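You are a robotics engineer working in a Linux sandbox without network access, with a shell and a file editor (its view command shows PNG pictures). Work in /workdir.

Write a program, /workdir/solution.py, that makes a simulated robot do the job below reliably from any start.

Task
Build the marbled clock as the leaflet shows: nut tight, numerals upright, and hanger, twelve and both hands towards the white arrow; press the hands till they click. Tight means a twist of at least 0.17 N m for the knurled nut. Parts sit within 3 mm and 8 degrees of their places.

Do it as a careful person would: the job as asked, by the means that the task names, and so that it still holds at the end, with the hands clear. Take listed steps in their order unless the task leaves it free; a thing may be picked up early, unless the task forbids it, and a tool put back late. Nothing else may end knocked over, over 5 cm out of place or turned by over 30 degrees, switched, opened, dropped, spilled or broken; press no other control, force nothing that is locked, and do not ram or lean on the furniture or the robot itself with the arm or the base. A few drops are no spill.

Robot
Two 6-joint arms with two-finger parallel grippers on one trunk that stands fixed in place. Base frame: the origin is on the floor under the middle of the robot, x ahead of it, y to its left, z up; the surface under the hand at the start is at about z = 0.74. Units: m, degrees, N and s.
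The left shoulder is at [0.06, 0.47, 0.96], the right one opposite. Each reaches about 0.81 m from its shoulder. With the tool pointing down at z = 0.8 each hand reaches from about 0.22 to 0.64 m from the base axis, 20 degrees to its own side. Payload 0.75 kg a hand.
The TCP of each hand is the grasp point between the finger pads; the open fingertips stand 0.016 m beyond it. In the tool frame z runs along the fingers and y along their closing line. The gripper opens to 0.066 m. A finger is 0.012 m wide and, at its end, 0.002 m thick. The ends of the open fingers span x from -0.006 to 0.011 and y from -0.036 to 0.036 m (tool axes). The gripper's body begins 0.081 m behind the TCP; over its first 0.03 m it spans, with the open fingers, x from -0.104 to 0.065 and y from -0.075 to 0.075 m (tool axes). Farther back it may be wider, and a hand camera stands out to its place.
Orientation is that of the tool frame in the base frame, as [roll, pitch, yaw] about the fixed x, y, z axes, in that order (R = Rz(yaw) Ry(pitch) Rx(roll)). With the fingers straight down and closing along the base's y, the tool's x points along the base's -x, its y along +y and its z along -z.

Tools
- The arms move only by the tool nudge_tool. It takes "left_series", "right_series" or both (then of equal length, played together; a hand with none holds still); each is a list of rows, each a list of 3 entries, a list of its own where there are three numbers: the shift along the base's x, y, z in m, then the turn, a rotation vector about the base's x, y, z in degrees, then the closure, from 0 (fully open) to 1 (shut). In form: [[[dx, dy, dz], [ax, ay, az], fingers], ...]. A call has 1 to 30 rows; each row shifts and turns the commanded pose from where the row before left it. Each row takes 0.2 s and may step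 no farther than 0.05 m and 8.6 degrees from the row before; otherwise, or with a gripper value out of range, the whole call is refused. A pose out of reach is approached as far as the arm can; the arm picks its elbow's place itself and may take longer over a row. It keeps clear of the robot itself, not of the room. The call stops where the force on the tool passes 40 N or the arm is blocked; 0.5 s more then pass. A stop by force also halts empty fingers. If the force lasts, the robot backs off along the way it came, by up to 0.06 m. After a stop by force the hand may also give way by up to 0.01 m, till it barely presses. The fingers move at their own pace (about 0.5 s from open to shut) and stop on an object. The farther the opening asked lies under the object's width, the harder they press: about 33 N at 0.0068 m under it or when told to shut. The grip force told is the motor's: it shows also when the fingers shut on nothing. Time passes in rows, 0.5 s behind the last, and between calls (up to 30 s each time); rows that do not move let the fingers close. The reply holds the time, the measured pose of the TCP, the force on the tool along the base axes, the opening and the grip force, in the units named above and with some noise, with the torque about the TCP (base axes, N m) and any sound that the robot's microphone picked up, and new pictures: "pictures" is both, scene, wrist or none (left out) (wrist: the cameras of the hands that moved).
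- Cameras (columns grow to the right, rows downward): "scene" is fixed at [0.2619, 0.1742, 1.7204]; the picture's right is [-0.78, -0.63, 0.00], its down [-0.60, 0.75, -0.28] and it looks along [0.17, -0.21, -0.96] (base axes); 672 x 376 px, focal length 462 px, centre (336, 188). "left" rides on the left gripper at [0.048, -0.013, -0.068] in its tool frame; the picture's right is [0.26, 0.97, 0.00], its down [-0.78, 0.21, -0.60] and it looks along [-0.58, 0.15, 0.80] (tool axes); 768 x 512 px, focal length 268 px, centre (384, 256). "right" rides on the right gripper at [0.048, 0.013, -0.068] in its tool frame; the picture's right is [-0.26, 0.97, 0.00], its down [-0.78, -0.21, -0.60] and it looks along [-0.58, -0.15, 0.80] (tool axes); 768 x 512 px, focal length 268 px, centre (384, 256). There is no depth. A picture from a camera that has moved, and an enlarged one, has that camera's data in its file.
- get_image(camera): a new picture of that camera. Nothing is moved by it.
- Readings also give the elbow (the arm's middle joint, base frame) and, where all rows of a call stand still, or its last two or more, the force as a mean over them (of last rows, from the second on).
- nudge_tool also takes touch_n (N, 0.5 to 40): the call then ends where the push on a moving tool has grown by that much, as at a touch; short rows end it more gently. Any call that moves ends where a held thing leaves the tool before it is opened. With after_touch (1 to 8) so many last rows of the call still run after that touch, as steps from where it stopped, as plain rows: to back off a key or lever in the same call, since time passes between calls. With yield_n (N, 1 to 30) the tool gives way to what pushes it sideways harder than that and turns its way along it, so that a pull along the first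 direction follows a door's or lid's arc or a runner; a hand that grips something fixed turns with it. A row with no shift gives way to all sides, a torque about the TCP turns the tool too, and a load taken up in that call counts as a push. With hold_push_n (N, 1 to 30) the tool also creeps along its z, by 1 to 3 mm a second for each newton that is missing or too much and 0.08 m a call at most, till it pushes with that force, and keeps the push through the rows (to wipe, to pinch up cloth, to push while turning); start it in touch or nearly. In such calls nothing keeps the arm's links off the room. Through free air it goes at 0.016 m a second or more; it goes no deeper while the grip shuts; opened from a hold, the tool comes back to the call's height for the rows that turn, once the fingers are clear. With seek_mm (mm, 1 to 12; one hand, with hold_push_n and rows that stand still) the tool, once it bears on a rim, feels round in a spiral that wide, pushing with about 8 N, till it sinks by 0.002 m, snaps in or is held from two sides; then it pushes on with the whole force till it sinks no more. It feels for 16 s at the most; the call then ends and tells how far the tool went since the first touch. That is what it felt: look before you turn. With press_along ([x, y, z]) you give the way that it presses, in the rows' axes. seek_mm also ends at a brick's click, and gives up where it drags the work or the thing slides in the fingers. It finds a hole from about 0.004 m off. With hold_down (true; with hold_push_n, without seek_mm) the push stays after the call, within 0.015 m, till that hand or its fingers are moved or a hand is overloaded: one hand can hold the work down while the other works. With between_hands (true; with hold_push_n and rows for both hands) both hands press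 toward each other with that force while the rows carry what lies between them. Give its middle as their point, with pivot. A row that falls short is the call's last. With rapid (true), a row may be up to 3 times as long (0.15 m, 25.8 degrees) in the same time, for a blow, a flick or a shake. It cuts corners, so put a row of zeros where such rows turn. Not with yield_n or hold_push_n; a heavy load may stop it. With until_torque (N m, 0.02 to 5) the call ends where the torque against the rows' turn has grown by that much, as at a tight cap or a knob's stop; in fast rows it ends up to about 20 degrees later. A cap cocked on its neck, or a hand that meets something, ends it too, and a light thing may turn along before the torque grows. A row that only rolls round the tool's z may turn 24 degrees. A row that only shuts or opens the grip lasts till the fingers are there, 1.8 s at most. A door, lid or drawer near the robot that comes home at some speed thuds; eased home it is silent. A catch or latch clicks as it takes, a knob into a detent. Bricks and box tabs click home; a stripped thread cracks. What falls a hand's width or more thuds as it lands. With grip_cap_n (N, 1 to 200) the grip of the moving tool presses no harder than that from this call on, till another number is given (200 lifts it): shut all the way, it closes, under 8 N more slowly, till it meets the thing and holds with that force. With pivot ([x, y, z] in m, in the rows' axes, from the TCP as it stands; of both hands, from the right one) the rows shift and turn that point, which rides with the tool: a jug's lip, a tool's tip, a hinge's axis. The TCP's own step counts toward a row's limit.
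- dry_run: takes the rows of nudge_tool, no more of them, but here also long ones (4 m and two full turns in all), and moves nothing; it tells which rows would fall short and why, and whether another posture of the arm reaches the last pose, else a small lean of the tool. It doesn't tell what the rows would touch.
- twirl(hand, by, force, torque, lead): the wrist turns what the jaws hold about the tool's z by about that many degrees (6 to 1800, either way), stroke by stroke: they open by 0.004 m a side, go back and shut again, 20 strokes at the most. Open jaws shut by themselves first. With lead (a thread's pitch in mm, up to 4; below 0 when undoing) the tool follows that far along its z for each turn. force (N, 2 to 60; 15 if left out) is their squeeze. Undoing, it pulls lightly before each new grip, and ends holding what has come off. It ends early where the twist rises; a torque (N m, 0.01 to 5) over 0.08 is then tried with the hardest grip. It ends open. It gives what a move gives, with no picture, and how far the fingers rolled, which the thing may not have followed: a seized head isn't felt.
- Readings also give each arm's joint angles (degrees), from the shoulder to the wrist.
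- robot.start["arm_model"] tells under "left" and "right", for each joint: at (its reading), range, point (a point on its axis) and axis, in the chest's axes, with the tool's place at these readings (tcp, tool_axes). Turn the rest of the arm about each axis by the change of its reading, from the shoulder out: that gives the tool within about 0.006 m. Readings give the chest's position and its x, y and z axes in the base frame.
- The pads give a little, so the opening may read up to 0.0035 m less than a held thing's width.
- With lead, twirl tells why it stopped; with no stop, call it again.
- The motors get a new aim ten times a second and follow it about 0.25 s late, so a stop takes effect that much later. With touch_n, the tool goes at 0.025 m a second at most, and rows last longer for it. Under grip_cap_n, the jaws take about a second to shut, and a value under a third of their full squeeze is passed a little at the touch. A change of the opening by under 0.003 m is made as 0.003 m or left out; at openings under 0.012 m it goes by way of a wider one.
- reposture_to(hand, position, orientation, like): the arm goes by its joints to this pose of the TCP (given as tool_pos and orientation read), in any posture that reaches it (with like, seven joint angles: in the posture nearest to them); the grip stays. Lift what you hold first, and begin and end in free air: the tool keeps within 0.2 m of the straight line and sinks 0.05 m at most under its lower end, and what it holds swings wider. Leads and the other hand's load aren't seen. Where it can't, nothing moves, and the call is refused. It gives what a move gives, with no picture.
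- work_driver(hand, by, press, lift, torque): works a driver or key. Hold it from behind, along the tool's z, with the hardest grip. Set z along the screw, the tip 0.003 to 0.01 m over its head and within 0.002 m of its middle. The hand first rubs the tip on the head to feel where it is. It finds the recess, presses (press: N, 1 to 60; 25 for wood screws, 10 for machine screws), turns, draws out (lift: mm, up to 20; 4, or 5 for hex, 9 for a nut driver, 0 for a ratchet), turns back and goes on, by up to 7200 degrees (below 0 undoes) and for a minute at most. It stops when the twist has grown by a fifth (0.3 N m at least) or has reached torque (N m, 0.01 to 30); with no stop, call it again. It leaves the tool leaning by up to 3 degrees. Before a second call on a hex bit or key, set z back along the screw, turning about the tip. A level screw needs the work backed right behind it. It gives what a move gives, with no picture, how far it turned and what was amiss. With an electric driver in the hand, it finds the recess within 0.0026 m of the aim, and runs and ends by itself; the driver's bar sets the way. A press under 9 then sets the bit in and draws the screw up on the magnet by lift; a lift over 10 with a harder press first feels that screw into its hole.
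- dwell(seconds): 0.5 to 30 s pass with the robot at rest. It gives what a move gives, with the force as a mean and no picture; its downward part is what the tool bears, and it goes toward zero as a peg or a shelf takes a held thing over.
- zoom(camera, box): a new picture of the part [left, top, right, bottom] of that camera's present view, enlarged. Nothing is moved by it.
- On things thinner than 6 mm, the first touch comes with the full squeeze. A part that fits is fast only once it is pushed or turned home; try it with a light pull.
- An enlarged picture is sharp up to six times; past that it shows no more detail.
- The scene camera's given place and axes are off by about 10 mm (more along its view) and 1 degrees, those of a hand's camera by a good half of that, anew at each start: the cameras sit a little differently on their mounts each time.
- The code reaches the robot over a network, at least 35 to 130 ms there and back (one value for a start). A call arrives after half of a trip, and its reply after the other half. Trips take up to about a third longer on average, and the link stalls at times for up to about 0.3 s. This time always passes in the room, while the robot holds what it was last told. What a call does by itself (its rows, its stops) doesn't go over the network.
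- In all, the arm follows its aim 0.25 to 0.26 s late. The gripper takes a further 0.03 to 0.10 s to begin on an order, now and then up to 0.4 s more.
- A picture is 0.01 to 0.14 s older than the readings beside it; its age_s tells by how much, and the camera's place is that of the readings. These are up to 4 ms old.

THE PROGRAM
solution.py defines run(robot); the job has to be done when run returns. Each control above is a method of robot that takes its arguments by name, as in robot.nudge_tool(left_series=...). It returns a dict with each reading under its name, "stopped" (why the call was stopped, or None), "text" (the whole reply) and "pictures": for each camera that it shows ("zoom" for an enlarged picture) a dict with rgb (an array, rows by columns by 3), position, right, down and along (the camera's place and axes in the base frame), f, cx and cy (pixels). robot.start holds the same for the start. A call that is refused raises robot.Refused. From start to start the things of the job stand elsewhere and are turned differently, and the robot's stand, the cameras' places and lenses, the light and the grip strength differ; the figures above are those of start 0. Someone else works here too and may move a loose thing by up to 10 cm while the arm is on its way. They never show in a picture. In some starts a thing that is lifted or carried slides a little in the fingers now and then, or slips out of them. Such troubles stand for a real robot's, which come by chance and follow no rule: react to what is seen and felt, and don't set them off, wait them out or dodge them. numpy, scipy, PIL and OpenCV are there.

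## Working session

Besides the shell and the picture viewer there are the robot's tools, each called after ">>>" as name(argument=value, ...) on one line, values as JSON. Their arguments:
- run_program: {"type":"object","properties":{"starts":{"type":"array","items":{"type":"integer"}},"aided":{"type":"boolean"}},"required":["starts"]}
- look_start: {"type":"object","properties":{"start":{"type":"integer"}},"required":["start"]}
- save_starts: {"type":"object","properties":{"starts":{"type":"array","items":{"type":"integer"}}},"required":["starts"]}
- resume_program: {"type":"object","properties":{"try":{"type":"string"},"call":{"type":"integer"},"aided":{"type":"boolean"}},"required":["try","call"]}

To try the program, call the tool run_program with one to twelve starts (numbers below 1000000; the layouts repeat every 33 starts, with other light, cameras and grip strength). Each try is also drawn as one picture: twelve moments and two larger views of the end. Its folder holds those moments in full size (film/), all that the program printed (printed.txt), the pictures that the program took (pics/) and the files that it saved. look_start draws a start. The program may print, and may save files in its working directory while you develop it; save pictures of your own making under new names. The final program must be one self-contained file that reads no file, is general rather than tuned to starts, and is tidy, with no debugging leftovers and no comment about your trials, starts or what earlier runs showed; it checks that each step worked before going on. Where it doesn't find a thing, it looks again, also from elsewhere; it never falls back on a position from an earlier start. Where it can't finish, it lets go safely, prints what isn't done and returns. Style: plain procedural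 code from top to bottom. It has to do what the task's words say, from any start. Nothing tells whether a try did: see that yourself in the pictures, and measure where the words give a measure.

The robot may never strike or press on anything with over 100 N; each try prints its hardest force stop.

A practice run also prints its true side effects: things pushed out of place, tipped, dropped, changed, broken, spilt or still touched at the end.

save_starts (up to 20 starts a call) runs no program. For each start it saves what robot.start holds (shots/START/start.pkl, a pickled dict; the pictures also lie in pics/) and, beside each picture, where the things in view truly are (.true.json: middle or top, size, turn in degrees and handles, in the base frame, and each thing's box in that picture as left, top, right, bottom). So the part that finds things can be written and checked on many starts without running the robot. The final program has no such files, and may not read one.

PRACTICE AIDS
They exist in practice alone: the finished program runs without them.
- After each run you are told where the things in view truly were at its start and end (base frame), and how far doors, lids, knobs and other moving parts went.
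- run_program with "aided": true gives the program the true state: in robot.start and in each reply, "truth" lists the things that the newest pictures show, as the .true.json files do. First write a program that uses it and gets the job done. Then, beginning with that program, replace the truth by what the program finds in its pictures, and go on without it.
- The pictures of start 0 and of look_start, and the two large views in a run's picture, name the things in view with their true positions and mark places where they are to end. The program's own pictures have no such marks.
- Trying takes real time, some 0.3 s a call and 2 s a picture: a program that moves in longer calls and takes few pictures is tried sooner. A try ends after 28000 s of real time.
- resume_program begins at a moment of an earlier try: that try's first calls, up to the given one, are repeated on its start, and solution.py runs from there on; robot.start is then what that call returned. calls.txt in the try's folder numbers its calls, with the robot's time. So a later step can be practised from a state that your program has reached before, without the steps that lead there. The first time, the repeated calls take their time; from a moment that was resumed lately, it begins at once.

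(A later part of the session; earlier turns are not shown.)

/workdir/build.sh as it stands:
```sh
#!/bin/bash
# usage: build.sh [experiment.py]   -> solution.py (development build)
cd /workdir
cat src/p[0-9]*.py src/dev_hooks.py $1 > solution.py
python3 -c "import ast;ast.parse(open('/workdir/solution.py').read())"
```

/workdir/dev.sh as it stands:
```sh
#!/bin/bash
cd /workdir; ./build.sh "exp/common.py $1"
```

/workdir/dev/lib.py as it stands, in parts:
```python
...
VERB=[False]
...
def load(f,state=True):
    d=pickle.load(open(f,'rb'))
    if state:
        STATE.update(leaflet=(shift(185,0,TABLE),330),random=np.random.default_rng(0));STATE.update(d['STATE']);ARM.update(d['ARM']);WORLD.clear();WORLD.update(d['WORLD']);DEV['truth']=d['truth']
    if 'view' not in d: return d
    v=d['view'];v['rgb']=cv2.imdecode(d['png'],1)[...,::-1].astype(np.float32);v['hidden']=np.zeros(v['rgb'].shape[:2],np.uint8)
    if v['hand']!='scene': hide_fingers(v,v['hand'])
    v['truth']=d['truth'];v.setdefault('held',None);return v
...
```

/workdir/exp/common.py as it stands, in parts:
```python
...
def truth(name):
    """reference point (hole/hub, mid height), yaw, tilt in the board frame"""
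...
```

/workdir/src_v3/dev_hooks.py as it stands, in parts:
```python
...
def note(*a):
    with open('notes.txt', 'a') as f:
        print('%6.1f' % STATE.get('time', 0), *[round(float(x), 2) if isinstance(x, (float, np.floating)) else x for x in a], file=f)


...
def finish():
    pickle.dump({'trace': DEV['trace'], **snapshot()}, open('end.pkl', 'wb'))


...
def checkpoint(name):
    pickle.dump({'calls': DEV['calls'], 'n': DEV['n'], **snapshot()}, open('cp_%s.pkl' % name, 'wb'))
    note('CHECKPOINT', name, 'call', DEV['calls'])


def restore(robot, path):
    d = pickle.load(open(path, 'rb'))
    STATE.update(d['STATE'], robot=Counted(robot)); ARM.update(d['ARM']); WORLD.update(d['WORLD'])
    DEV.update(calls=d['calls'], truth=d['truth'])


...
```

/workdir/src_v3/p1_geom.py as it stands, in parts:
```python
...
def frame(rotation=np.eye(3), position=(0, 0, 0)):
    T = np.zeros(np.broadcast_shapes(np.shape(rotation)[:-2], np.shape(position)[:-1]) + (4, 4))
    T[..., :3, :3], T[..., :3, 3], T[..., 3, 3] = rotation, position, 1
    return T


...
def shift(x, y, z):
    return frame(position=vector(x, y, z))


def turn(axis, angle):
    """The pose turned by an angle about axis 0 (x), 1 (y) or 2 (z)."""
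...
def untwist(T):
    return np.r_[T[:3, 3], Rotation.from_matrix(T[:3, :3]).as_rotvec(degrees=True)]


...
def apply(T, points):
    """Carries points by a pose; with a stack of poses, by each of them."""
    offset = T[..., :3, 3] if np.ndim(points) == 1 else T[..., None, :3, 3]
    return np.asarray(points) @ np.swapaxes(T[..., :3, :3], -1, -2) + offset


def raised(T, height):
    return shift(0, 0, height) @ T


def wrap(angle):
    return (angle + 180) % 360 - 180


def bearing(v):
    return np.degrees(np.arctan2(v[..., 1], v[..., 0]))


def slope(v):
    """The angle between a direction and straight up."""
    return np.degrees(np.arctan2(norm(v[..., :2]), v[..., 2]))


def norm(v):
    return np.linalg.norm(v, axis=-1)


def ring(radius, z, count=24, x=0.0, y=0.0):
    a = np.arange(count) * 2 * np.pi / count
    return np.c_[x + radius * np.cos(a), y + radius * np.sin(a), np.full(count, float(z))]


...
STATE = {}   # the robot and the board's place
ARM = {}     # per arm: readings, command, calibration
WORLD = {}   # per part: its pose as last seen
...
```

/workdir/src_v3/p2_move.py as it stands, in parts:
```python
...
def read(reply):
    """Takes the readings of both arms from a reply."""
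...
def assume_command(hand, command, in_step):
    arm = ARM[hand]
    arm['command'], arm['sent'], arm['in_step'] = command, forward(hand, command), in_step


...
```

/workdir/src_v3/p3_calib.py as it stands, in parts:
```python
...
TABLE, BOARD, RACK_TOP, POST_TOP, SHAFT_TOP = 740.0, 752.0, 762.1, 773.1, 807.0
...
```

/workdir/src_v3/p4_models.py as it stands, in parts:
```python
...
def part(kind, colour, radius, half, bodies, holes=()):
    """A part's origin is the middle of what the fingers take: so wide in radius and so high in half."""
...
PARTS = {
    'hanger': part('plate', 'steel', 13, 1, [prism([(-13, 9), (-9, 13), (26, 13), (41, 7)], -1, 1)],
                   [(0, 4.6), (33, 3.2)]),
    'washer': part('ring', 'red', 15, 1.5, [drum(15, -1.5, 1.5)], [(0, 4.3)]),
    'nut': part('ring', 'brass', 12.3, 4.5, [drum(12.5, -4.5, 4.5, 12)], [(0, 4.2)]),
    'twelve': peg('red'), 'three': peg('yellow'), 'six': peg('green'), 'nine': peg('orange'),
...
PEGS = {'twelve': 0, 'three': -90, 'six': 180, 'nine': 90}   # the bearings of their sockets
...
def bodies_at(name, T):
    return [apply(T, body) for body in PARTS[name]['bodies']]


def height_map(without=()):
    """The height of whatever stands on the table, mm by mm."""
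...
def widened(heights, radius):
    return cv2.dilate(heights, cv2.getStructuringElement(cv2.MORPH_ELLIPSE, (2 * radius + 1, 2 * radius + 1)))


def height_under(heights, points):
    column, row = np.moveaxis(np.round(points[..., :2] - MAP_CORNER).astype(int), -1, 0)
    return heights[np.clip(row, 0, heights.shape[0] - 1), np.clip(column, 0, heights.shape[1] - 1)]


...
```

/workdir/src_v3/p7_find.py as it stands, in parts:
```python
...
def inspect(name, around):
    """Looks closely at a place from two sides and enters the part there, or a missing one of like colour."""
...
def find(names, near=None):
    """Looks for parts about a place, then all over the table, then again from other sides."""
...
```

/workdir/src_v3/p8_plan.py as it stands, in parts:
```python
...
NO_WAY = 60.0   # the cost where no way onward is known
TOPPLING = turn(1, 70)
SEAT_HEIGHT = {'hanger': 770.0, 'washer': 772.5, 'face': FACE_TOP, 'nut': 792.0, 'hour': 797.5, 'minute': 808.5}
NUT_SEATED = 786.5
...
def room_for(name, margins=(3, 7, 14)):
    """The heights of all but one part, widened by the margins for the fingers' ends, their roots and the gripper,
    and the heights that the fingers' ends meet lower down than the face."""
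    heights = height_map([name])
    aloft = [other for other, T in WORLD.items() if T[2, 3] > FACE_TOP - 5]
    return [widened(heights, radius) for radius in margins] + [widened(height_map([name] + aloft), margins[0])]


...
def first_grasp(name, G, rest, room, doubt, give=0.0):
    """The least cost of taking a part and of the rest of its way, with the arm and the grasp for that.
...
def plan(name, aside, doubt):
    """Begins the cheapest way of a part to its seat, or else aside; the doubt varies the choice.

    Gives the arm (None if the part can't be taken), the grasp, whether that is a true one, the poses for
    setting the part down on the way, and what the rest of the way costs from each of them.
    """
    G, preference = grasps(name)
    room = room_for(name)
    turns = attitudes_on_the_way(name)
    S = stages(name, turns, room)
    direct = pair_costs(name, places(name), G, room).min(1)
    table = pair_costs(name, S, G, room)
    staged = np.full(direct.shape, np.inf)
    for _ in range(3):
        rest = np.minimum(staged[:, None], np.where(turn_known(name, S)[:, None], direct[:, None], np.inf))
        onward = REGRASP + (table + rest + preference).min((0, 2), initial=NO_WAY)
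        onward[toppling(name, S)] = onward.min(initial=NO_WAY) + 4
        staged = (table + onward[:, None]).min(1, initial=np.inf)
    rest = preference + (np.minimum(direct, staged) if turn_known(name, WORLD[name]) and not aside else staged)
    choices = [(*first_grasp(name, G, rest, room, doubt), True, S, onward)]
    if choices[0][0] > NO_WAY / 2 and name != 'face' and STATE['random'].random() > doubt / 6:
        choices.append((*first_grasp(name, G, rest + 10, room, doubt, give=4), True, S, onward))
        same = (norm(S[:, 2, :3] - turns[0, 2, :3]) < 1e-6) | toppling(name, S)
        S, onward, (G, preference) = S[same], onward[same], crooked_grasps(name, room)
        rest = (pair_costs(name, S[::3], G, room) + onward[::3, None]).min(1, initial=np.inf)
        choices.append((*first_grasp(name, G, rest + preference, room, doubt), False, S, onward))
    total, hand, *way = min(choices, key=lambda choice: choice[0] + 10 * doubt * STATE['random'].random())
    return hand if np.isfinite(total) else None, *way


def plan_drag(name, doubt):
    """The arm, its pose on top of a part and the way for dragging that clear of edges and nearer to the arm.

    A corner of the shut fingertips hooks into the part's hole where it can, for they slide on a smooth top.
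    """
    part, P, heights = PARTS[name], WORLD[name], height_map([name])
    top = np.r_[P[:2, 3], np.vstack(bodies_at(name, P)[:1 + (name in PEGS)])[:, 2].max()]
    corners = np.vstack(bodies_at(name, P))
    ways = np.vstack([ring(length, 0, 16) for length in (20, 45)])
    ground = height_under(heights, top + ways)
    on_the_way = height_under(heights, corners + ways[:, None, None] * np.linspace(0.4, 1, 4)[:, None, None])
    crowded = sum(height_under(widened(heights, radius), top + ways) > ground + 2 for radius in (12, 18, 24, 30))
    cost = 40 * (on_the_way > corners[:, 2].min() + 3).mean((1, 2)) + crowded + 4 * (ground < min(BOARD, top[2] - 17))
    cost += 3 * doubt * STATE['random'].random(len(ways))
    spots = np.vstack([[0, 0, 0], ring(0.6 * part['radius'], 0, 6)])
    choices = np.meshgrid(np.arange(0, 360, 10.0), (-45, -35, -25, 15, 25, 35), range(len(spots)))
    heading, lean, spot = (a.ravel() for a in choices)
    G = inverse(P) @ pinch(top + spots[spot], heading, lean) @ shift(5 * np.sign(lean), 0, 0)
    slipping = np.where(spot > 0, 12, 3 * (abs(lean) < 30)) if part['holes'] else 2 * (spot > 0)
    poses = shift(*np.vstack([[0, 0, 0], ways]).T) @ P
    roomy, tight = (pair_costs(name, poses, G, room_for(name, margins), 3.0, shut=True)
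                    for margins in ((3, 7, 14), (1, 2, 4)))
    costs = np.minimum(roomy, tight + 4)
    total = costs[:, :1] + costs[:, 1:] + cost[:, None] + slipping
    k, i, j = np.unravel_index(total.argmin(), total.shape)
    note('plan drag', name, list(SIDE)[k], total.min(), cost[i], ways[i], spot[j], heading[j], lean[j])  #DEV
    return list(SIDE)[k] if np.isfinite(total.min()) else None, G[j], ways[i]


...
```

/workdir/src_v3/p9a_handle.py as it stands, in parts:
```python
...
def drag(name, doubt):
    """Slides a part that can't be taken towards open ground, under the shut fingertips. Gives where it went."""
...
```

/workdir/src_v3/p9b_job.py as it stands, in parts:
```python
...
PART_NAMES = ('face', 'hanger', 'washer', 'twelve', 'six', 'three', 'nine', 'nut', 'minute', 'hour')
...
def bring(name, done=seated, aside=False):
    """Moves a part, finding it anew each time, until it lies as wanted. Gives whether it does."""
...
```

```bash
cd /workdir && cat > exp/corner.py <<'E'


def run(robot):
    restore(robot, '/workdir/runs/061_start3032/cp_nut.pkl')
    reply = STATE['robot'].dwell(seconds=0.5)
    read(reply)
    for hand, arm in ARM.items():
        assume_command(hand, arm['q'] + arm['lag'] + arm['slack'], False)
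        arm['asked'] = arm['opening']
    ARM['right']['parked'], ARM['left']['parked'] = False, True
    STATE['random'] = np.random.default_rng(SEED)
    place = WORLD.pop('twelve')[:3, 3]
    find(['twelve'], place)
    note('FOUND', untwist(WORLD['twelve']), truth('twelve'))
    checkpoint('corner')
    plain = move
    count = [0]

    def counted(name, aside, doubt):
        count[0] += 1
        if count[0] > LIMIT:
            raise SystemExit
        note('MOVE', WORLD[name][:3, 3], slope(WORLD[name][:3, 2]), truth(name))
        return plain(name, aside, doubt)
    globals()['move'] = counted
    try:
        print(bring('twelve'))
    except SystemExit:
        print('limit')
    finish()


def start_number():
    return 3032


SEED, LIMIT = 0, 3
E
./dev.sh exp/corner.py; grep -n "def wake_up" -A32 src/p3_calib.py; grep -n "^def look" -B2 -A22 src/p3_calib.py
```

```text
416:def wake_up(robot):
417-    """Reads the start, finds the board and parks both arms."""
418-    STATE.clear()
419-    WORLD.clear()
420-    STATE.update(robot=robot, face_on=False, board_from_base=np.eye(4), leaflet=(shift(185, 0, TABLE), 330),
421-                 clicked=set(), handling=None, random=np.random.default_rng(0))
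422-    for hand in SIDE:
423-        ARM[hand] = {'x': np.zeros(24), 'P': np.diag(ERROR_SPREAD ** 2), 'seen_at': np.zeros(6), 'asked': WIDEST,
424-                     'parked': False, 'slack': np.zeros(6), 'lag': np.zeros(6), 'holds': None, 'gains': 1.0}
425-    read(robot.start)
426-    for hand, arm in ARM.items():
427-        assume_command(hand, arm['q'], False)
428-        arm['given_mount'] = arm['mount'] = inverse(arm['read']) @ camera_pose(robot.start['pictures'][hand])
429-        arm['errors'] = arm_errors(hand, arm['x'])
430-        arm['lens'] = {'f': robot.start['pictures'][hand]['f'], 'centre': np.array([383.5, 255.5])}
431-    for hand in SIDE:
432-        park(hand)
433-    found = find_board(robot.start['pictures']) or find_board(
434-        {camera: robot.get_image(camera=camera)['pictures'][camera] for camera in ('scene', 'left', 'right')})
435-    for hand, arm in ARM.items():
436-        arm['errors'] = arm_errors(hand, arm['x'])
437-    return found
339-
340-
341:def look(hand):
342-    """Takes a picture and refines the arm's calibration by the board's edges in it."""
343-    view = snap(hand)
344-    calibrate(view)
345-    return view
346-
347-
348-def board_may_have_slid(distance):
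349-    """Widens both arms' doubt of where the board lies."""
350-    for arm in ARM.values():
351-        arm['P'][:6, :6] += np.diag([distance, distance, 0, 0, 0, distance / 8]) ** 2
352-
353-
354-def place_camera(view, expected, prior, v, reaches):
355-    """Shifts a camera till the board's edges lie over those in its view.
356-
357-    Gives how many edges then agree, their share, the shift and the information about it.
358-    """
359-    for reach in reaches:
360-        X, edges, normals = fixed_edges(view, expected @ twist(v), reach)
361-        if len(X) < 25:
362-            return 0, 0.0, v, None
363-
```

>>> resume_program(try="060_start3032", call=765, aided=true)

```text
start 3032: the program ran to its end; ended at 1156 s after 98 calls; force stops 0; side effects: none; picture: runs/062_start3032/film.png
truly, at the start (base frame, m): clock hanger middle [0.505, -0.135, 0.761], turned -90.0 degrees; rubber washer middle [0.505, -0.2, 0.761], turned 90.0 degrees; marbled clock face middle [0.4, 0.205, 0.786], turned -65.0 degrees; numeral twelve peg middle [0.592, -0.266, 0.748], turned -176.0 degrees; numeral three peg middle [0.609, -0.063, 0.748], turned -111.0 degrees; numeral six peg middle [0.365, -0.062, 0.76], turned 175.0 degrees; numeral nine peg middle [0.448, -0.067, 0.76], turned -27.0 degrees; knurled nut middle [0.315, -0.078, 0.756], turned -135.0 degrees; hour hand middle [0.374, -0.207, 0.756], turned -44.0 degrees; minute hand middle [0.455, 0.093, 0.757], turned 7.0 degrees; clock movement middle [0.4, 0.0, 0.78], turned -90.0 degrees; green lesson board middle [0.4, 0.0, 0.761], turned -90.0 degrees; thick pin middle [0.365, 0.386, 0.774], turned 90.0 degrees; thick pin middle [0.324, 0.386, 0.774], turned 90.0 degrees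; thin pin middle [0.286, 0.385, 0.774], turned 90.0 degrees; thin pin middle [0.366, 0.425, 0.774], turned 90.0 degrees
truly, at the end (base frame, m): clock hanger middle [0.414, 0.0, 0.77], turned -93.0 degrees; marbled clock face middle [0.4, 0.001, 0.778], turned -92.0 degrees; numeral twelve peg middle [0.316, -0.192, 0.763], turned 2.0 degrees; numeral three peg middle [0.609, -0.063, 0.748], turned -111.0 degrees; numeral six peg middle [0.282, -0.255, 0.76], turned -91.0 degrees; numeral nine peg middle [0.279, -0.045, 0.76], turned -45.0 degrees; knurled nut middle [0.4, 0.0, 0.786], turned 40.0 degrees; hour hand middle [0.375, -0.207, 0.756], turned -44.0 degrees; minute hand middle [0.281, 0.066, 0.757], turned 0.0 degrees; clock movement middle [0.4, 0.0, 0.78], turned -91.0 degrees; green lesson board middle [0.4, 0.0, 0.761], turned -90.0 degrees; thin pin middle [0.405, 0.426, 0.774], turned 90.0 degrees; thin pin middle [0.366, 0.425, 0.774], turned 90.0 degrees; thick pin middle [0.365, 0.386, 0.774], turned 90.0 degrees; guide peg middle [0.324, 0.425, 0.765], turned 90.0 degrees; thick pin middle [0.285, 0.424, 0.774], turned 90.0 degrees
limit
```

```bash
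cd /workdir && cut -c1-230 runs/062_start3032/notes.txt | head -80
```

```text
1022.9 pic 1 right survey
1022.9 calib right 107 0.97 [ 0.37  0.18 -0.13 -0.07  0.06 -0.02] 0.49 1.29 False
1025.7 pic 2 right survey
1025.7 calib right 74 0.97 [-0.7  -0.51 -0.17 -0.06  0.01 -0.02] 1.3 0.56 False
1025.7 try twelve [ 234.51 -300.7   747.  ] 0.21
1028.4 pic 3 right inspect_twelve
1028.4 calib right 134 1.0 [-0.03  0.35  0.09 -0.04  0.04 -0.08] 0.65 0.52 False
1028.4 pic 4 right inspect_twelve
1031.0 pic 5 right inspect_twelve
1031.0 calib right 104 1.0 [-0.02  0.06  0.15  0.06  0.03  0.09] 0.51 0.48 False
1031.0 pic 6 right inspect_twelve
1031.0 search twelve [ 234.47 -300.41  744.5 ] tilt 180.0 outline 0.66 share 0.91 gap -0.0 0.0 1.45
1031.0 FOUND [ 234.47 -300.41  744.5   180.      0.8    -0.  ] (array([ 192., -266.,  748.]), -86.0, 180)
1031.0 CHECKPOINT corner call 698
1031.0 MOVE [ 234.47 -300.41  744.5 ] 180.0 (array([ 192., -266.,  748.]), -86.0, 180)
1031.0 plan twelve right total inf lean 5.0 G [  4.45   0.   -12.77] [ 0. -1. -0.]
1031.0 plan twelve right total inf lean 5.0 G [  4.45   0.   -12.77] [ 0. -1. -0.]
1031.0 plan twelve right total 46.49 lean -45.0 G [-10.02  -7.15 -14.02] [ 0.58 -0.81 -0.  ]
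1043.6 pic 7 right pick_twelve
1043.6 calib right 0 0.0 [0. 0. 0. 0. 0. 0.] 0.0 0.52 False
1043.6 calib right 0 0.0 [0. 0. 0. 0. 0. 0.] 0.0 13.27 True
1043.6 pic 8 right pick_twelve
1043.6 again twelve [ 0.14  0.2  -0.7   0.08  0.08  0.08] 0.78 0.89
1050.4 picked twelve miss [-0.68  0.31 -0.42] opening 19.3 q [ 30.19  54.08  74.45 -60.14  45.35 106.79]
1053.4 targets twelve direct inf staged 36.1 False
1063.3 pic 9 right pick_twelve
1063.3 calib right 133 0.97 [-0.29 -0.21 -0.52  0.04 -0.07 -0.15] 1.78 0.53 False
1075.8 pic 10 right inspect_twelve
1075.8 calib right 160 0.99 [ 0.16 -0.04 -0.14  0.1  -0.22 -0.07] 2.74 0.47 False
1075.8 pic 11 right inspect_twelve
1078.3 pic 12 right inspect_twelve
1078.3 calib right 141 0.97 [ 0.04  0.68  0.06  0.09 -0.06  0.03] 1.34 0.45 False
1078.3 pic 13 right inspect_twelve
1078.3 search twelve [ -88.8  -193.24  756.51] tilt 180.0 outline 0.75 share 0.89 gap 0.01 0.0 1.47
1078.3 MOVE [ -88.8  -193.24  756.51] 180.0 (array([ -88., -193.,  760.]), 45.0, 180)
1078.3 plan twelve right total 25.45 lean -45.0 G [ -5.3    0.   -14.02] [-0. -1. -0.]
1087.6 pic 14 right pick_twelve
1087.6 calib right 115 0.94 [ 0.51 -0.51 -0.1   0.02 -0.05  0.07] 1.67 0.47 False
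1087.6 pic 15 right pick_twelve
1087.6 again twelve [-0.06 -0.14 -0.39  0.02  0.02  0.09] 0.66 0.8
1095.7 picked twelve miss [-1.3   0.23  0.22] opening 19.7 q [  25.28   32.46  120.88   63.99   49.37 -144.62]
1098.7 pic 16 right held_twelve
1098.7 held twelve [ 1.3  -0.23 -0.15 -1.02 -0.05  0.69] outline 0.93 share 0.8 match 0.0 opening 19.7
1098.7 targets twelve direct inf staged 20.74 False
1106.8 pic 17 right held_twelve
1106.8 calib right 48 1.0 [ 0.03 -0.11  0.05 -0.03 -0.03 -0.01] 0.09 0.46 False
1116.4 pic 18 right inspect_twelve
1116.4 calib right 101 0.99 [ 0.18 -0.13 -0.31 -0.14  0.03  0.04] 1.45 0.44 False
1116.4 pic 19 right inspect_twelve
1118.6 pic 20 right inspect_twelve
1118.6 calib right 54 0.98 [-0.26 -0.2   0.07  0.03 -0.06 -0.11] 1.28 0.44 False
1118.6 pic 21 right inspect_twelve
1118.6 search twelve [ -61.53 -255.77  762.5 ] tilt 90.02 outline 0.79 share 0.98 gap 0.0 0.0 1.58
1118.6 MOVE [ -61.53 -255.77  762.5 ] 90.02 (array([ -57., -255.,  763.]), 2.0, 90)
1118.6 plan twelve right total 18.88 lean 24.98 G [ -8.49   0.   -11.17] [-0. -1. -0.]
1124.1 pic 22 right pick_twelve
1124.1 calib right 57 0.98 [-0.13 -0.07  0.11 -0.03 -0.01  0.01] 0.17 0.43 False
1124.1 pic 23 right pick_twelve
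1124.1 again twelve [-0.79  0.01 -0.09 -0.11  0.3   0.03] 1.0 1.0
1132.6 picked twelve miss [2.84 1.24 1.28] opening 19.5 q [ 30.79  35.39 101.77  12.72  64.51  21.24]
1135.6 pic 24 right held_twelve
1135.6 held twelve [-0.45 -0.04 -0.27 -0.17  0.19  0.05] outline 0.83 share 0.87 match 0.0 opening 19.5
1135.6 targets twelve direct inf staged 18.48 False
1142.0 pic 25 right held_twelve
1142.0 calib right 94 0.94 [ 0.38  0.08  0.39  0.04 -0.05 -0.03] 1.1 0.43 False
1152.9 pic 26 right inspect_twelve
1152.9 calib right 205 0.98 [ 0.11  0.27 -0.03  0.11 -0.   -0.12] 1.2 0.43 False
1152.9 pic 27 right inspect_twelve
1155.5 pic 28 right inspect_twelve
1155.5 calib right 125 1.0 [ 0.4   0.36  0.1  -0.04 -0.07  0.03] 1.25 0.43 False
1155.5 pic 29 right inspect_twelve
1155.5 search twelve [ -84.9 -195.6  762.5] tilt 90.01 outline 0.96 share 0.87 gap 0.0 0.0 1.57
```

```bash
cd /workdir && cat > /tmp/c1.py <<'E'
import sys;sys.path.insert(0,'/workdir/dev')
exec(open('/workdir/dev/lib.py').read())
import time
load('/workdir/runs/062_start3032/cp_corner.pkl')
print(untwist(STATE['leaflet'][0]),STATE['leaflet'][1])
for r in ('061_start3032','061_start3065'):
    print([l for l in open('/workdir/runs/%s/notes.txt'%r) if 'leaflet' in l])
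L=STATE['leaflet'][0].copy();P=WORLD['twelve'].copy()
VERB[0]=True
for dy in (0,-3,-6,-10,-20,5):
    STATE['leaflet']=(L@shift(0,dy,0),222)
    t=time.time();print('leaflet dy',dy)
    h=plan('twelve',False,0)[0]
    print(h,time.time()-t)
    if h is None: plan_drag('twelve',0)
STATE['leaflet']=(L,222)
for d in ((0,-1,0),(0,-2,0),(0,1,0),(2,0,0),(0,0,-1),(0,-4,0)):
    WORLD['twelve']=shift(*d)@P;print('peg',d)
    h=plan('twelve',False,0)[0]
    if h is None: plan_drag('twelve',0)
E
python3 /tmp/c1.py 2>&1 | cut -c1-170
```

```text
[227. -20. 740.   0.   0.   0.] 222
[' 124.1 leaflet [227. -20. 740.   0.   0.   0.] 2.38 0\n']
[' 126.5 leaflet [228. -20. 740.   0.   0.   0.] 2.38 0\n']
leaflet dy 0
plan twelve right total inf lean 5.0 G [  4.45   0.   -12.77] [ 0. -1. -0.]
plan twelve right total inf lean 5.0 G [  4.45   0.   -12.77] [ 0. -1. -0.]
plan twelve right total 46.49 lean -45.0 G [-10.02  -7.15 -14.02] [ 0.58 -0.81 -0.  ]
right 6.021781921386719
leaflet dy -3
plan twelve right total inf lean 5.0 G [  4.45   0.   -12.77] [ 0. -1. -0.]
plan twelve right total inf lean 5.0 G [  4.45   0.   -12.77] [ 0. -1. -0.]
None 4.6410231590271
plan drag twelve right 2.14 0.0 [-18.48   7.65   0.  ] 3 0.0 15
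leaflet dy -6
plan twelve right total inf lean 5.0 G [  4.45   0.   -12.77] [ 0. -1. -0.]
plan twelve right total inf lean 5.0 G [  4.45   0.   -12.77] [ 0. -1. -0.]
None 6.556716680526733
plan drag twelve right 2.14 0.0 [-18.48   7.65   0.  ] 3 0.0 15
leaflet dy -10
plan twelve right total inf lean 5.0 G [  4.45   0.   -12.77] [ 0. -1. -0.]
plan twelve right total inf lean 5.0 G [  4.45   0.   -12.77] [ 0. -1. -0.]
None 3.230970859527588
plan drag twelve right 2.14 0.0 [-18.48   7.65   0.  ] 3 0.0 15
leaflet dy -20
plan twelve right total inf lean 5.0 G [  4.45   0.   -12.77] [ 0. -1. -0.]
plan twelve right total inf lean 5.0 G [  4.45   0.   -12.77] [ 0. -1. -0.]
None 3.9426732063293457
plan drag twelve right 2.5 0.0 [-18.48   7.65   0.  ] 3 330.0 35
leaflet dy 5
plan twelve right total inf lean 5.0 G [  4.45   0.   -12.77] [ 0. -1. -0.]
plan twelve right total inf lean 5.0 G [  4.45   0.   -12.77] [ 0. -1. -0.]
plan twelve right total 46.49 lean -45.0 G [-10.02  -7.15 -14.02] [ 0.58 -0.81 -0.  ]
right 4.128453731536865
peg (0, -1, 0)
plan twelve right total inf lean 5.0 G [  4.45   0.   -12.77] [ 0. -1. -0.]
plan twelve right total inf lean 5.0 G [  4.45   0.   -12.77] [ 0. -1. -0.]
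plan drag twelve right 2.14 0.0 [-18.48   7.65   0.  ] 3 0.0 15
peg (0, -2, 0)
plan twelve right total inf lean 5.0 G [  4.45   0.   -12.77] [ 0. -1. -0.]
plan twelve right total inf lean 5.0 G [  4.45   0.   -12.77] [ 0. -1. -0.]
plan drag twelve right 2.14 0.0 [-18.48   7.65   0.  ] 3 0.0 15
peg (0, 1, 0)
plan twelve right total inf lean 5.0 G [  4.45   0.   -12.77] [ 0. -1. -0.]
plan twelve right total inf lean 5.0 G [  4.45   0.   -12.77] [ 0. -1. -0.]
plan drag twelve right 0.5 0.0 [-7.65 18.48  0.  ] 0 330.0 35
peg (2, 0, 0)
plan twelve right total inf lean 5.0 G [  4.45   0.   -12.77] [ 0. -1. -0.]
plan twelve right total inf lean 5.0 G [  4.45   0.   -12.77] [ 0. -1. -0.]
plan drag twelve right 2.16 0.0 [-18.48   7.65   0.  ] 3 0.0 15
peg (0, 0, -1)
plan twelve right total inf lean 5.0 G [  4.45   0.   -12.77] [ 0. -1. -0.]
plan twelve right total inf lean 5.0 G [  4.45   0.   -12.77] [ 0. -1. -0.]
plan twelve right total 46.49 lean -45.0 G [-10.02  -7.15 -14.02] [ 0.58 -0.81 -0.  ]
peg (0, -4, 0)
plan twelve right total inf lean 5.0 G [  4.45   0.   -12.77] [ 0. -1. -0.]
plan twelve right total inf lean 5.0 G [  4.45   0.   -12.77] [ 0. -1. -0.]
plan drag twelve right 2.5 0.0 [ 0. 20.  0.] 3 330.0 35
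```

```bash
cd /workdir && cat > dev/mc_moved.py <<'E'
import sys
exec(open('/workdir/dev/lib.py').read())
import time
part_,parts=int(sys.argv[1]),int(sys.argv[2])
rng=np.random.default_rng(5)
runs=sorted(f for r in ('055','056','057','058','061') for f in glob.glob('/workdir/runs/%s_*/cp_face.pkl'%r))
cases=[];total=0
while len(cases)<240:
    f=runs[rng.integers(len(runs))];load(f)
    name=str(rng.choice(PART_NAMES[3:]))
    if name not in WORLD: continue
    P=WORLD[name];a=rng.uniform(0,360);d=rng.uniform(30,100)
    T=shift(*(P[:3,3]+d*turn(2,a)[:3,0]))@turn(2,rng.uniform(-40,40))@frame(P[:3,:3])
    H=height_map([name]);X=np.vstack(bodies_at(name,T)+[apply(T,PARTS[name]['skin'])])
    g=height_under(widened(H,3),X);g0=height_under(H,X)
    if g.max()>BOARD or np.ptp(g0)>0 or X[:,0].min()<-215: continue
    total+=1
    T=raised(T,g0[0]-X[:,2].min())
    if abs(T[0,3])<140 and abs(T[1,3])<280 and norm(T[:2,3])>112: continue
    cases.append((f,name,T))
print(len(runs),'runs; share of awkward',len(cases)/total)
out=[]
for k,(f,name,T) in list(enumerate(cases))[part_::parts]:
    load(f);WORLD[name]=T
    h=plan(name,False,0)[0]
    if h is None:
        hd=plan_drag(name,0)[0]
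        print(k,f.split('/')[-2],name,T[:3,3].round(),'tilt %d'%slope(T[:3,2]),'drag',hd,flush=True)
        out.append((f,name,T))
pickle.dump(out,open('/tmp/mc_%d.pkl'%part_,'wb'))
E
export OMP_NUM_THREADS=1 OPENBLAS_NUM_THREADS=1; (python3 dev/mc_moved.py 0 2 > /tmp/m0.txt 2>&1 & python3 dev/mc_moved.py 1 2 > /tmp/m1.txt 2>&1; wait); cat /tmp/m0.txt /tmp/m1.txt
```

```text
28 runs; share of awkward 0.4316546762589928
16 058_start1329 nut [187. -30. 752.] tilt 49 drag left
20 057_start1293 six [205. -58. 752.] tilt 0 drag None
32 058_start1326 hour [182.  24. 750.] tilt 89 drag left
44 058_start1294 nut [104.  12. 757.] tilt 0 drag left
200 057_start1064 hour [-178.  199.  744.] tilt 0 drag left
204 058_start1322 minute [ 251. -190.  746.] tilt 179 drag right
28 runs; share of awkward 0.4316546762589928
47 057_start1293 hour [190.  -1. 750.] tilt 89 drag left
51 058_start1337 six [211. -49. 752.] tilt 0 drag None
59 058_start1337 six [221. -66. 752.] tilt 0 drag None
103 058_start1341 nut [176. -64. 745.] tilt 0 drag left
125 058_start1322 minute [ 229. -221.  746.] tilt 179 drag right
141 058_start1294 nut [105.  -1. 757.] tilt 0 drag right
205 058_start1559 hour [-179.  182.  744.] tilt 0 drag left
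219 058_start1322 minute [ 234. -243.  746.] tilt 179 drag right
235 057_start1297 six [ 205. -304.  752.] tilt 0 drag right
```

```bash
cd /workdir && cat dev/ed.py && python3 - <<'E'
import sys;sys.path.insert(0,'dev')
f='src/p8_plan.py';s=open(f).read()
def sub(a,b):
    global s
    assert s.count(a)==1,a
    s=s.replace(a,b)
sub("""        choices.append((*first_grasp(name, G, rest + 10, room, doubt, give=4), True, S, onward))
""","""        choices.append((*first_grasp(name, G, rest + 10, room, doubt, give=4), True, S, onward))
        choices.append((*first_grasp(name, G, rest + 40, room_for(name, NARROW), doubt, give=3), True, S, onward))
""")
sub("""TOPPLING = turn(1, 70)
""","""NARROW = (2, 3, 5)   # margins for where the usual ones leave no room
TOPPLING = turn(1, 70)
""")
sub("""    A corner of the shut fingertips hooks into the part's hole where it can, for they slide on a smooth top.
""","""    A corner of the shut fingertips hooks into a hole or behind a stem where it can, for they slide on a smooth top.
""")
sub("""    spots = np.vstack([[0, 0, 0], ring(0.6 * part['radius'], 0, 6)])
""","""    stem_up = name in PEGS and slope(P[:3, 2]) > 150
    spots = np.vstack([[0, 0, 0], ring((0.75 if stem_up else 0.6) * part['radius'], 0, 8)])
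""")
sub("""    poses = shift(*np.vstack([[0, 0, 0], ways]).T) @ P
""","""    if stem_up:
        behind = abs(wrap(bearing(ways)[:, None] - bearing(-spots[spot]))) < 10
        slipping = np.where(spot > 0, np.where(behind, 0, np.inf), 6)
    poses = shift(*np.vstack([[0, 0, 0], ways]).T) @ P
""")
sub("""for margins in ((3, 7, 14), (1, 2, 4)))""","""for margins in ((3, 7, 14), (1, 2, 4)))""")
open(f,'w').write(s)
E
grep -n "def bearing" -A4 src/p1_geom.py; grep -n "def ring" -A5 src/p1_geom.py; grep -n "def pinch" -A8 src/p1_geom.py
cat > /tmp/c2.py <<'E'
exec(open('/workdir/dev/lib.py').read())
import time
C=pickle.load(open('/tmp/mc_0.pkl','rb'))+pickle.load(open('/tmp/mc_1.pkl','rb'))
load('/workdir/runs/062_start3032/cp_corner.pkl');P=WORLD['twelve']
C+=[('/workdir/runs/062_start3032/cp_corner.pkl','twelve',shift(*d)@P) for d in ((0,-1,0),(0,-4,0),(4,0,0),(10,0,0),(20,0,0),(0,10,0))]
for f,name,T in C[int(sys.argv[1])::2]:
    load(f);WORLD[name]=T;t=time.time()
    h,G,true,_,_=plan(name,False,0)
    print(f.split('/')[-2],name,T[:3,3].round(),'tilt %d'%slope(T[:3,2]),'leaflet',untwist(STATE['leaflet'][0])[:2].round(),'board',STATE['board_from_base'][:2,3].round(),'->',h,true,h and round(90-slope((T@G)[:3,0])),round(time.time()-t,1),flush=True)
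    if name=='twelve':
        VERB[0]=True;plan_drag(name,0);VERB[0]=False
E
export OMP_NUM_THREADS=1 OPENBLAS_NUM_THREADS=1; (python3 /tmp/c2.py 0 > /tmp/m0.txt 2>&1 & python3 /tmp/c2.py 1 > /tmp/m1.txt 2>&1; wait); cat /tmp/m0.txt /tmp/m1.txt
```

```text
def sub(path, old, new, count=1):
    path = '/workdir/' + path
    s = open(path).read()
    assert s.count(old) >= 1, (path, old)
    open(path, 'w').write(s.replace(old, new, count))
def between(path, a, b, new):
    path = '/workdir/' + path
    s = open(path).read()
    open(path, 'w').write(s[:s.index(a)] + new + (s[s.index(b):] if b else ''))
69:def bearing(v):
70-    return np.degrees(np.arctan2(v[..., 1], v[..., 0]))
71-
72-
73-def slope(v):
82:def ring(radius, z, count=24, x=0.0, y=0.0):
83-    a = np.arange(count) * 2 * np.pi / count
84-    return np.c_[x + radius * np.cos(a), y + radius * np.sin(a), np.full(count, float(z))]
85-
86-
87-def rectangle(x0, x1, y0, y1, z):
159:def pinch(point, heading, lean):
160-    """The tool's pose with its fingertips at a point.
161-
162-    The camera's side faces the heading, and the fingers lean that way; at a lean of 30 degrees the
163-    camera is straight over the fingertips.
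164-    """
165-    return frame(position=point) @ turn(2, heading) @ turn(1, -lean) @ turn(0, 180) @ shift(*-TIP)
166-
167-
058_start1329 nut [187. -30. 752.] tilt 49 leaflet [219. -32.] board [-461.  -42.] -> None True None 5.3
058_start1326 hour [182.  24. 750.] tilt 89 leaflet [227. -76.] board [-449.  -38.] -> None True None 1.3
057_start1064 hour [-178.  199.  744.] tilt 0 leaflet [194.  51.] board [-393. -153.] -> left True 35 0.6
057_start1293 hour [190.  -1. 750.] tilt 89 leaflet [221. -83.] board [-451.  -42.] -> None True None 1.0
058_start1337 six [221. -66. 752.] tilt 0 leaflet [228.  -7.] board [-461.  -32.] -> None True None 1.8
058_start1322 minute [ 229. -221.  746.] tilt 179 leaflet [202.  66.] board [-451.  -42.] -> None True None 0.5
058_start1559 hour [-179.  182.  744.] tilt 0 leaflet [192.  49.] board [-403. -153.] -> left True 35 0.6
057_start1297 six [ 205. -304.  752.] tilt 0 leaflet [205. -35.] board [-390.   13.] -> right True 5 3.0
062_start3032 twelve [ 234. -304.  744.] tilt 179 leaflet [227. -20.] board [-399.  -37.] -> None True None 7.3
plan drag twelve right 4.5 0.0 [-20.   0.   0.] 1 330.0 35
062_start3032 twelve [ 244. -300.  744.] tilt 179 leaflet [227. -20.] board [-399.  -37.] -> None True None 4.1
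plan drag twelve right 9.57 0.0 [-45.   0.   0.] 1 0.0 15
062_start3032 twelve [ 234. -290.  744.] tilt 179 leaflet [227. -20.] board [-399.  -37.] -> right True -35 3.1
plan drag twelve right 0.31 0.0 [-14.14  14.14   0.  ] 8 0.0 15
057_start1293 six [205. -58. 752.] tilt 0 leaflet [221. -83.] board [-451.  -42.] -> None True None 1.9
058_start1294 nut [104.  12. 757.] tilt 0 leaflet [196.  98.] board [-450.   -8.] -> None True None 3.7
058_start1322 minute [ 251. -190.  746.] tilt 179 leaflet [202.  66.] board [-451.  -42.] -> None True None 0.7
058_start1337 six [211. -49. 752.] tilt 0 leaflet [228.  -7.] board [-461.  -32.] -> None True None 2.0
058_start1341 nut [176. -64. 745.] tilt 0 leaflet [214.  64.] board [-463. -142.] -> None True None 3.3
058_start1294 nut [105.  -1. 757.] tilt 0 leaflet [196.  98.] board [-450.   -8.] -> None True None 7.1
058_start1322 minute [ 234. -243.  746.] tilt 179 leaflet [202.  66.] board [-451.  -42.] -> None True None 1.7
062_start3032 twelve [ 234. -301.  744.] tilt 179 leaflet [227. -20.] board [-399.  -37.] -> None True None 8.8
plan drag twelve right 4.5 0.0 [ 0. 20.  0.] 7 330.0 35
062_start3032 twelve [ 238. -300.  744.] tilt 179 leaflet [227. -20.] board [-399.  -37.] -> None True None 4.7
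plan drag twelve right 4.5 0.0 [-14.14  14.14   0.  ] 8 330.0 35
062_start3032 twelve [ 254. -300.  744.] tilt 179 leaflet [227. -20.] board [-399.  -37.] -> None True None 3.2
plan drag twelve right 12.06 0.0 [-14.14  14.14   0.  ] 0 350.0 25
```

```bash
cd /workdir && cat > exp/corner2.py <<'E'


def run(robot):
    restore(robot, '/workdir/runs/061_start3032/cp_nut.pkl')
    reply = STATE['robot'].dwell(seconds=0.5)
    read(reply)
    for hand, arm in ARM.items():
        assume_command(hand, arm['q'] + arm['lag'] + arm['slack'], False)
        arm['asked'] = arm['opening']
    ARM['right']['parked'], ARM['left']['parked'] = False, True
    place = WORLD.pop('twelve')[:3, 3]
    find(['twelve'], place)
    for attempt in range(6):
        before = WORLD['twelve'][:3, 3]
        place = drag('twelve', attempt / 3)
        inspect('twelve', place)
        if 'twelve' not in WORLD:
            find(['twelve'], place)
        note('DRAGGED', before, WORLD['twelve'][:3, 3] - before, slope(WORLD['twelve'][:3, 2]))
    finish()
E
./dev.sh exp/corner2.py
```

```text
(no output)
```

>>> resume_program(try="060_start3032", call=765)

```text
start 3032: the program ran to its end; ended at 1172 s after 106 calls; force stops 0; side effects: none; picture: runs/063_start3032/film.png
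truly, at the start (base frame, m): clock hanger middle [0.505, -0.135, 0.761], turned -90.0 degrees; rubber washer middle [0.505, -0.2, 0.761], turned 90.0 degrees; marbled clock face middle [0.4, 0.205, 0.786], turned -65.0 degrees; numeral twelve peg middle [0.592, -0.266, 0.748], turned -176.0 degrees; numeral three peg middle [0.609, -0.063, 0.748], turned -111.0 degrees; numeral six peg middle [0.365, -0.062, 0.76], turned 175.0 degrees; numeral nine peg middle [0.448, -0.067, 0.76], turned -27.0 degrees; knurled nut middle [0.315, -0.078, 0.756], turned -135.0 degrees; hour hand middle [0.374, -0.207, 0.756], turned -44.0 degrees; minute hand middle [0.455, 0.093, 0.757], turned 7.0 degrees; clock movement middle [0.4, 0.0, 0.78], turned -90.0 degrees; green lesson board middle [0.4, 0.0, 0.761], turned -90.0 degrees; thick pin middle [0.365, 0.386, 0.774], turned 90.0 degrees; thick pin middle [0.324, 0.386, 0.774], turned 90.0 degrees; thin pin middle [0.286, 0.385, 0.774], turned 90.0 degrees; thin pin middle [0.366, 0.425, 0.774], turned 90.0 degrees
truly, at the end (base frame, m): marbled clock face middle [0.4, 0.001, 0.778], turned -92.0 degrees; numeral twelve peg middle [0.586, -0.232, 0.748], turned 179.0 degrees; numeral three peg middle [0.609, -0.063, 0.748], turned -111.0 degrees; numeral six peg middle [0.282, -0.255, 0.76], turned -91.0 degrees; numeral nine peg middle [0.279, -0.045, 0.76], turned -45.0 degrees; knurled nut middle [0.4, 0.0, 0.786], turned 40.0 degrees; hour hand middle [0.375, -0.207, 0.756], turned -44.0 degrees; minute hand middle [0.281, 0.066, 0.757], turned 0.0 degrees; leaflet middle [0.723, -0.017, 0.873], turned -90.0 degrees; thin pin middle [0.405, 0.426, 0.774], turned 90.0 degrees; thin pin middle [0.366, 0.425, 0.774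], turned 90.0 degrees; green lesson board middle [0.4, 0.0, 0.761], turned -90.0 degrees; thick pin middle [0.365, 0.386, 0.774], turned 90.0 degrees; guide peg middle [0.324, 0.425, 0.765], turned 90.0 degrees; thick pin middle [0.285, 0.424, 0.774], turned 90.0 degrees; thick pin middle [0.324, 0.386, 0.774], turned 90.0 degrees
```

```bash
cd /workdir && grep -i "drag\|REPLY" runs/063_start3032/notes.txt | cut -c1-200
```

```text
1031.2 plan drag twelve right 4.5 0.0 [ 0. 20.  0.] 7 330.0 35
1045.5 drag twelve [ 0. 20.  0.] height -2.63 [-9.8 -3.8  6.7]
1055.1 DRAGGED [ 234.47 -300.55  744.5 ] [ 0.6  16.58 -0.  ] 180.0
1055.1 plan drag twelve right 1.88 1.6 [-31.82  31.82   0.  ] 8 0.0 15
1068.7 drag twelve [-31.82  31.82   0.  ] height -6.43 [-10.6  -4.2   5.8]
1080.5 DRAGGED [ 235.07 -283.97  744.5 ] [-4.71 22.62  0.  ] 180.0
1080.5 plan drag twelve right 1.73 1.23 [-20.   0.   0.] 1 350.0 35
1092.9 drag twelve [-20.   0.   0.] height -3.1 [-5.2 -2.   4.4]
1102.5 DRAGGED [ 230.36 -261.35  744.5 ] [-18.14  -2.55   0.  ] 180.0
1102.5 plan drag twelve right 1.2 1.14 [-20.   0.   0.] 1 340.0 25
1115.1 drag twelve [-20.   0.   0.] height -4.61 [-5.  -1.9  6.1]
1125.0 DRAGGED [ 212.22 -263.9   744.5 ] [-16.9  -1.5  -0. ] 180.0
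1125.0 plan drag twelve right 0.95 0.89 [ 0. 20.  0.] 7 0.0 15
1138.4 drag twelve [ 0. 20.  0.] height -5.95 [-7.4 -2.9  3.7]
1148.4 DRAGGED [ 195.33 -265.4   744.5 ] [ 4.65 20.01  0.  ] 180.0
1148.4 plan drag twelve right 1.21 1.15 [-14.14  14.14   0.  ] 8 340.0 25
1161.1 drag twelve [-14.14  14.14   0.  ] height -4.17 [-7.  -3.4  3.8]
1171.3 DRAGGED [ 199.98 -245.39  744.5 ] [-14.51  12.47  -0.  ] 180.0
```

```bash
cd /workdir && cat > exp/drags.py <<'E'


def build(to_do):
    find(PART_NAMES)
    checkpoint('found')
    for name in PART_NAMES[3:]:
        if name not in WORLD:
            continue
        T = WORLD[name]
        if name in PEGS and slope(T[:3, 2]) < 5 and abs(T[0, 3] - 20) < 6:
            continue
        STATE['handling'] = name
        for attempt in range(2):
            T = WORLD[name]
            place = drag(name, attempt / 3)
            inspect(name, place)
            if name not in WORLD and not find([name], place):
                break
            note('DRAGGED', name, T[:3, 3].round(), 'tilt', round(slope(T[:3, 2])), 'wanted', ((place - T[:3, 3]) / 0.7)[:2].round(), 'went', (WORLD[name] - T)[:3, 3].round(), 'tilt', round(slope(WORLD[name][:3, 2])))
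    to_do.clear()
    WORLD.setdefault('face', np.eye(4))
E
./dev.sh exp/drags.py; for r in runs/057_* runs/058_*; do echo $r $(grep search $r/notes.txt | head -12 | awk '{for(i=1;i<=NF;i++) if($i=="tilt") printf "%s:%d ", $3, $(i+1)}'); done | cut -c1-170
```

```text
runs/057_start1064 hanger:0 washer:0 twelve:0 six:0 nut:0 three:44 nine:44 three:0 nine:0 nine:0 minute:131 minute:90
runs/057_start1288 hanger:0 washer:0 twelve:0 six:0 nut:65 three:0 nine:0 nut:0 nine:0 nut:89 minute:0 hour:0
runs/057_start1291 hanger:0 washer:0 twelve:0 six:0 nut:0 three:0 nine:0 nut:20 nine:0 nut:0 minute:0 hour:0
runs/057_start1293 hanger:0 washer:0 twelve:0 six:0 nut:26 three:0 nine:0 nut:26 nine:0 nut:0 minute:0 hour:89
runs/057_start1294 hanger:0 washer:0 twelve:0 six:0 nut:23 three:0 nine:0 nut:18 nine:0 nut:0 minute:75 hour:0
runs/057_start1297 hanger:0 washer:0 twelve:0 six:0 nut:21 three:46 nine:0 nut:27 nine:0 nut:0 minute:0 hour:0
runs/057_start1311 hanger:0 washer:0 twelve:0 six:0 nut:28 three:0 nine:0 nut:0 nine:0 nut:0 minute:2 hour:0
runs/057_start1394 hanger:0 washer:0 twelve:0 six:0 nut:26 three:0 nine:0 nut:27 nine:0 nut:0 minute:0 hour:0
runs/057_start1427 hanger:0 washer:0 twelve:0 six:0 nut:27 three:0 nine:0 nut:27 nine:0 nut:0 minute:0 hour:0
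runs/057_start1460 hanger:0 washer:0 twelve:0 six:0 nut:27 three:0 nine:0 nut:26 three:0 nut:0 minute:0 hour:0
runs/057_start1493 hanger:0 washer:0 twelve:0 six:0 nut:0 three:37 nine:22 three:0 nine:0 nine:0 minute:0 hour:0
runs/057_start1526 hanger:0 washer:0 twelve:0 six:0 nut:28 three:0 nine:0 nut:28 nine:0 nut:0 minute:0 hour:0
runs/058_start1294 hanger:0 washer:0 twelve:0 six:0 nut:27 three:0 nine:0 nut:19 nine:0 nut:0 minute:90 minute:75
runs/058_start1322 hanger:0 washer:0 twelve:0 six:0 nut:6 three:0 nine:0 nut:26 nine:0 nut:0 minute:179 hour:0
runs/058_start1324 hanger:0 washer:0 twelve:0 six:0 nut:23 three:0 nine:0 nut:21 nine:0 nut:0 minute:0 hour:0
runs/058_start1326 hanger:0 washer:0 twelve:0 six:0 nut:25 three:0 nine:0 nut:0 nine:0 nut:0 minute:0 hour:89
runs/058_start1327 hanger:0 washer:0 twelve:0 six:0 nut:21 three:0 nine:0 nut:21 nine:0 nut:0 minute:89 hour:0
runs/058_start1329 hanger:0 washer:0 twelve:0 six:0 nut:63 three:179 nine:179 nut:18 nine:0 nut:49 minute:0 hour:0
runs/058_start1337 hanger:0 washer:0 twelve:0 six:0 nut:68 three:0 nine:0 nut:22 nine:0 nut:0 minute:0 hour:0
runs/058_start1341 hanger:0 washer:0 twelve:0 six:0 nut:23 three:0 nine:0 nut:26 nine:0 nut:0 minute:3 hour:0
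runs/058_start1343 hanger:0 washer:0 twelve:0 six:0 nut:29 three:0 nine:0 nut:27 nine:0 nut:0 minute:0 hour:0
runs/058_start1493 hanger:0 washer:0 twelve:0 six:0 nut:0 three:22 nine:38 three:0 nine:0 nine:0 minute:0 hour:0
runs/058_start1559 hanger:0 washer:0 twelve:0 six:0 nut:0 three:0 nine:0 nut:29 nine:0 nut:0 minute:0 hour:0
runs/058_start1592 hanger:0 washer:0 twelve:0 six:0 nut:28 three:0 nine:0 nut:28 nine:0 nut:0 minute:0 hour:0
```

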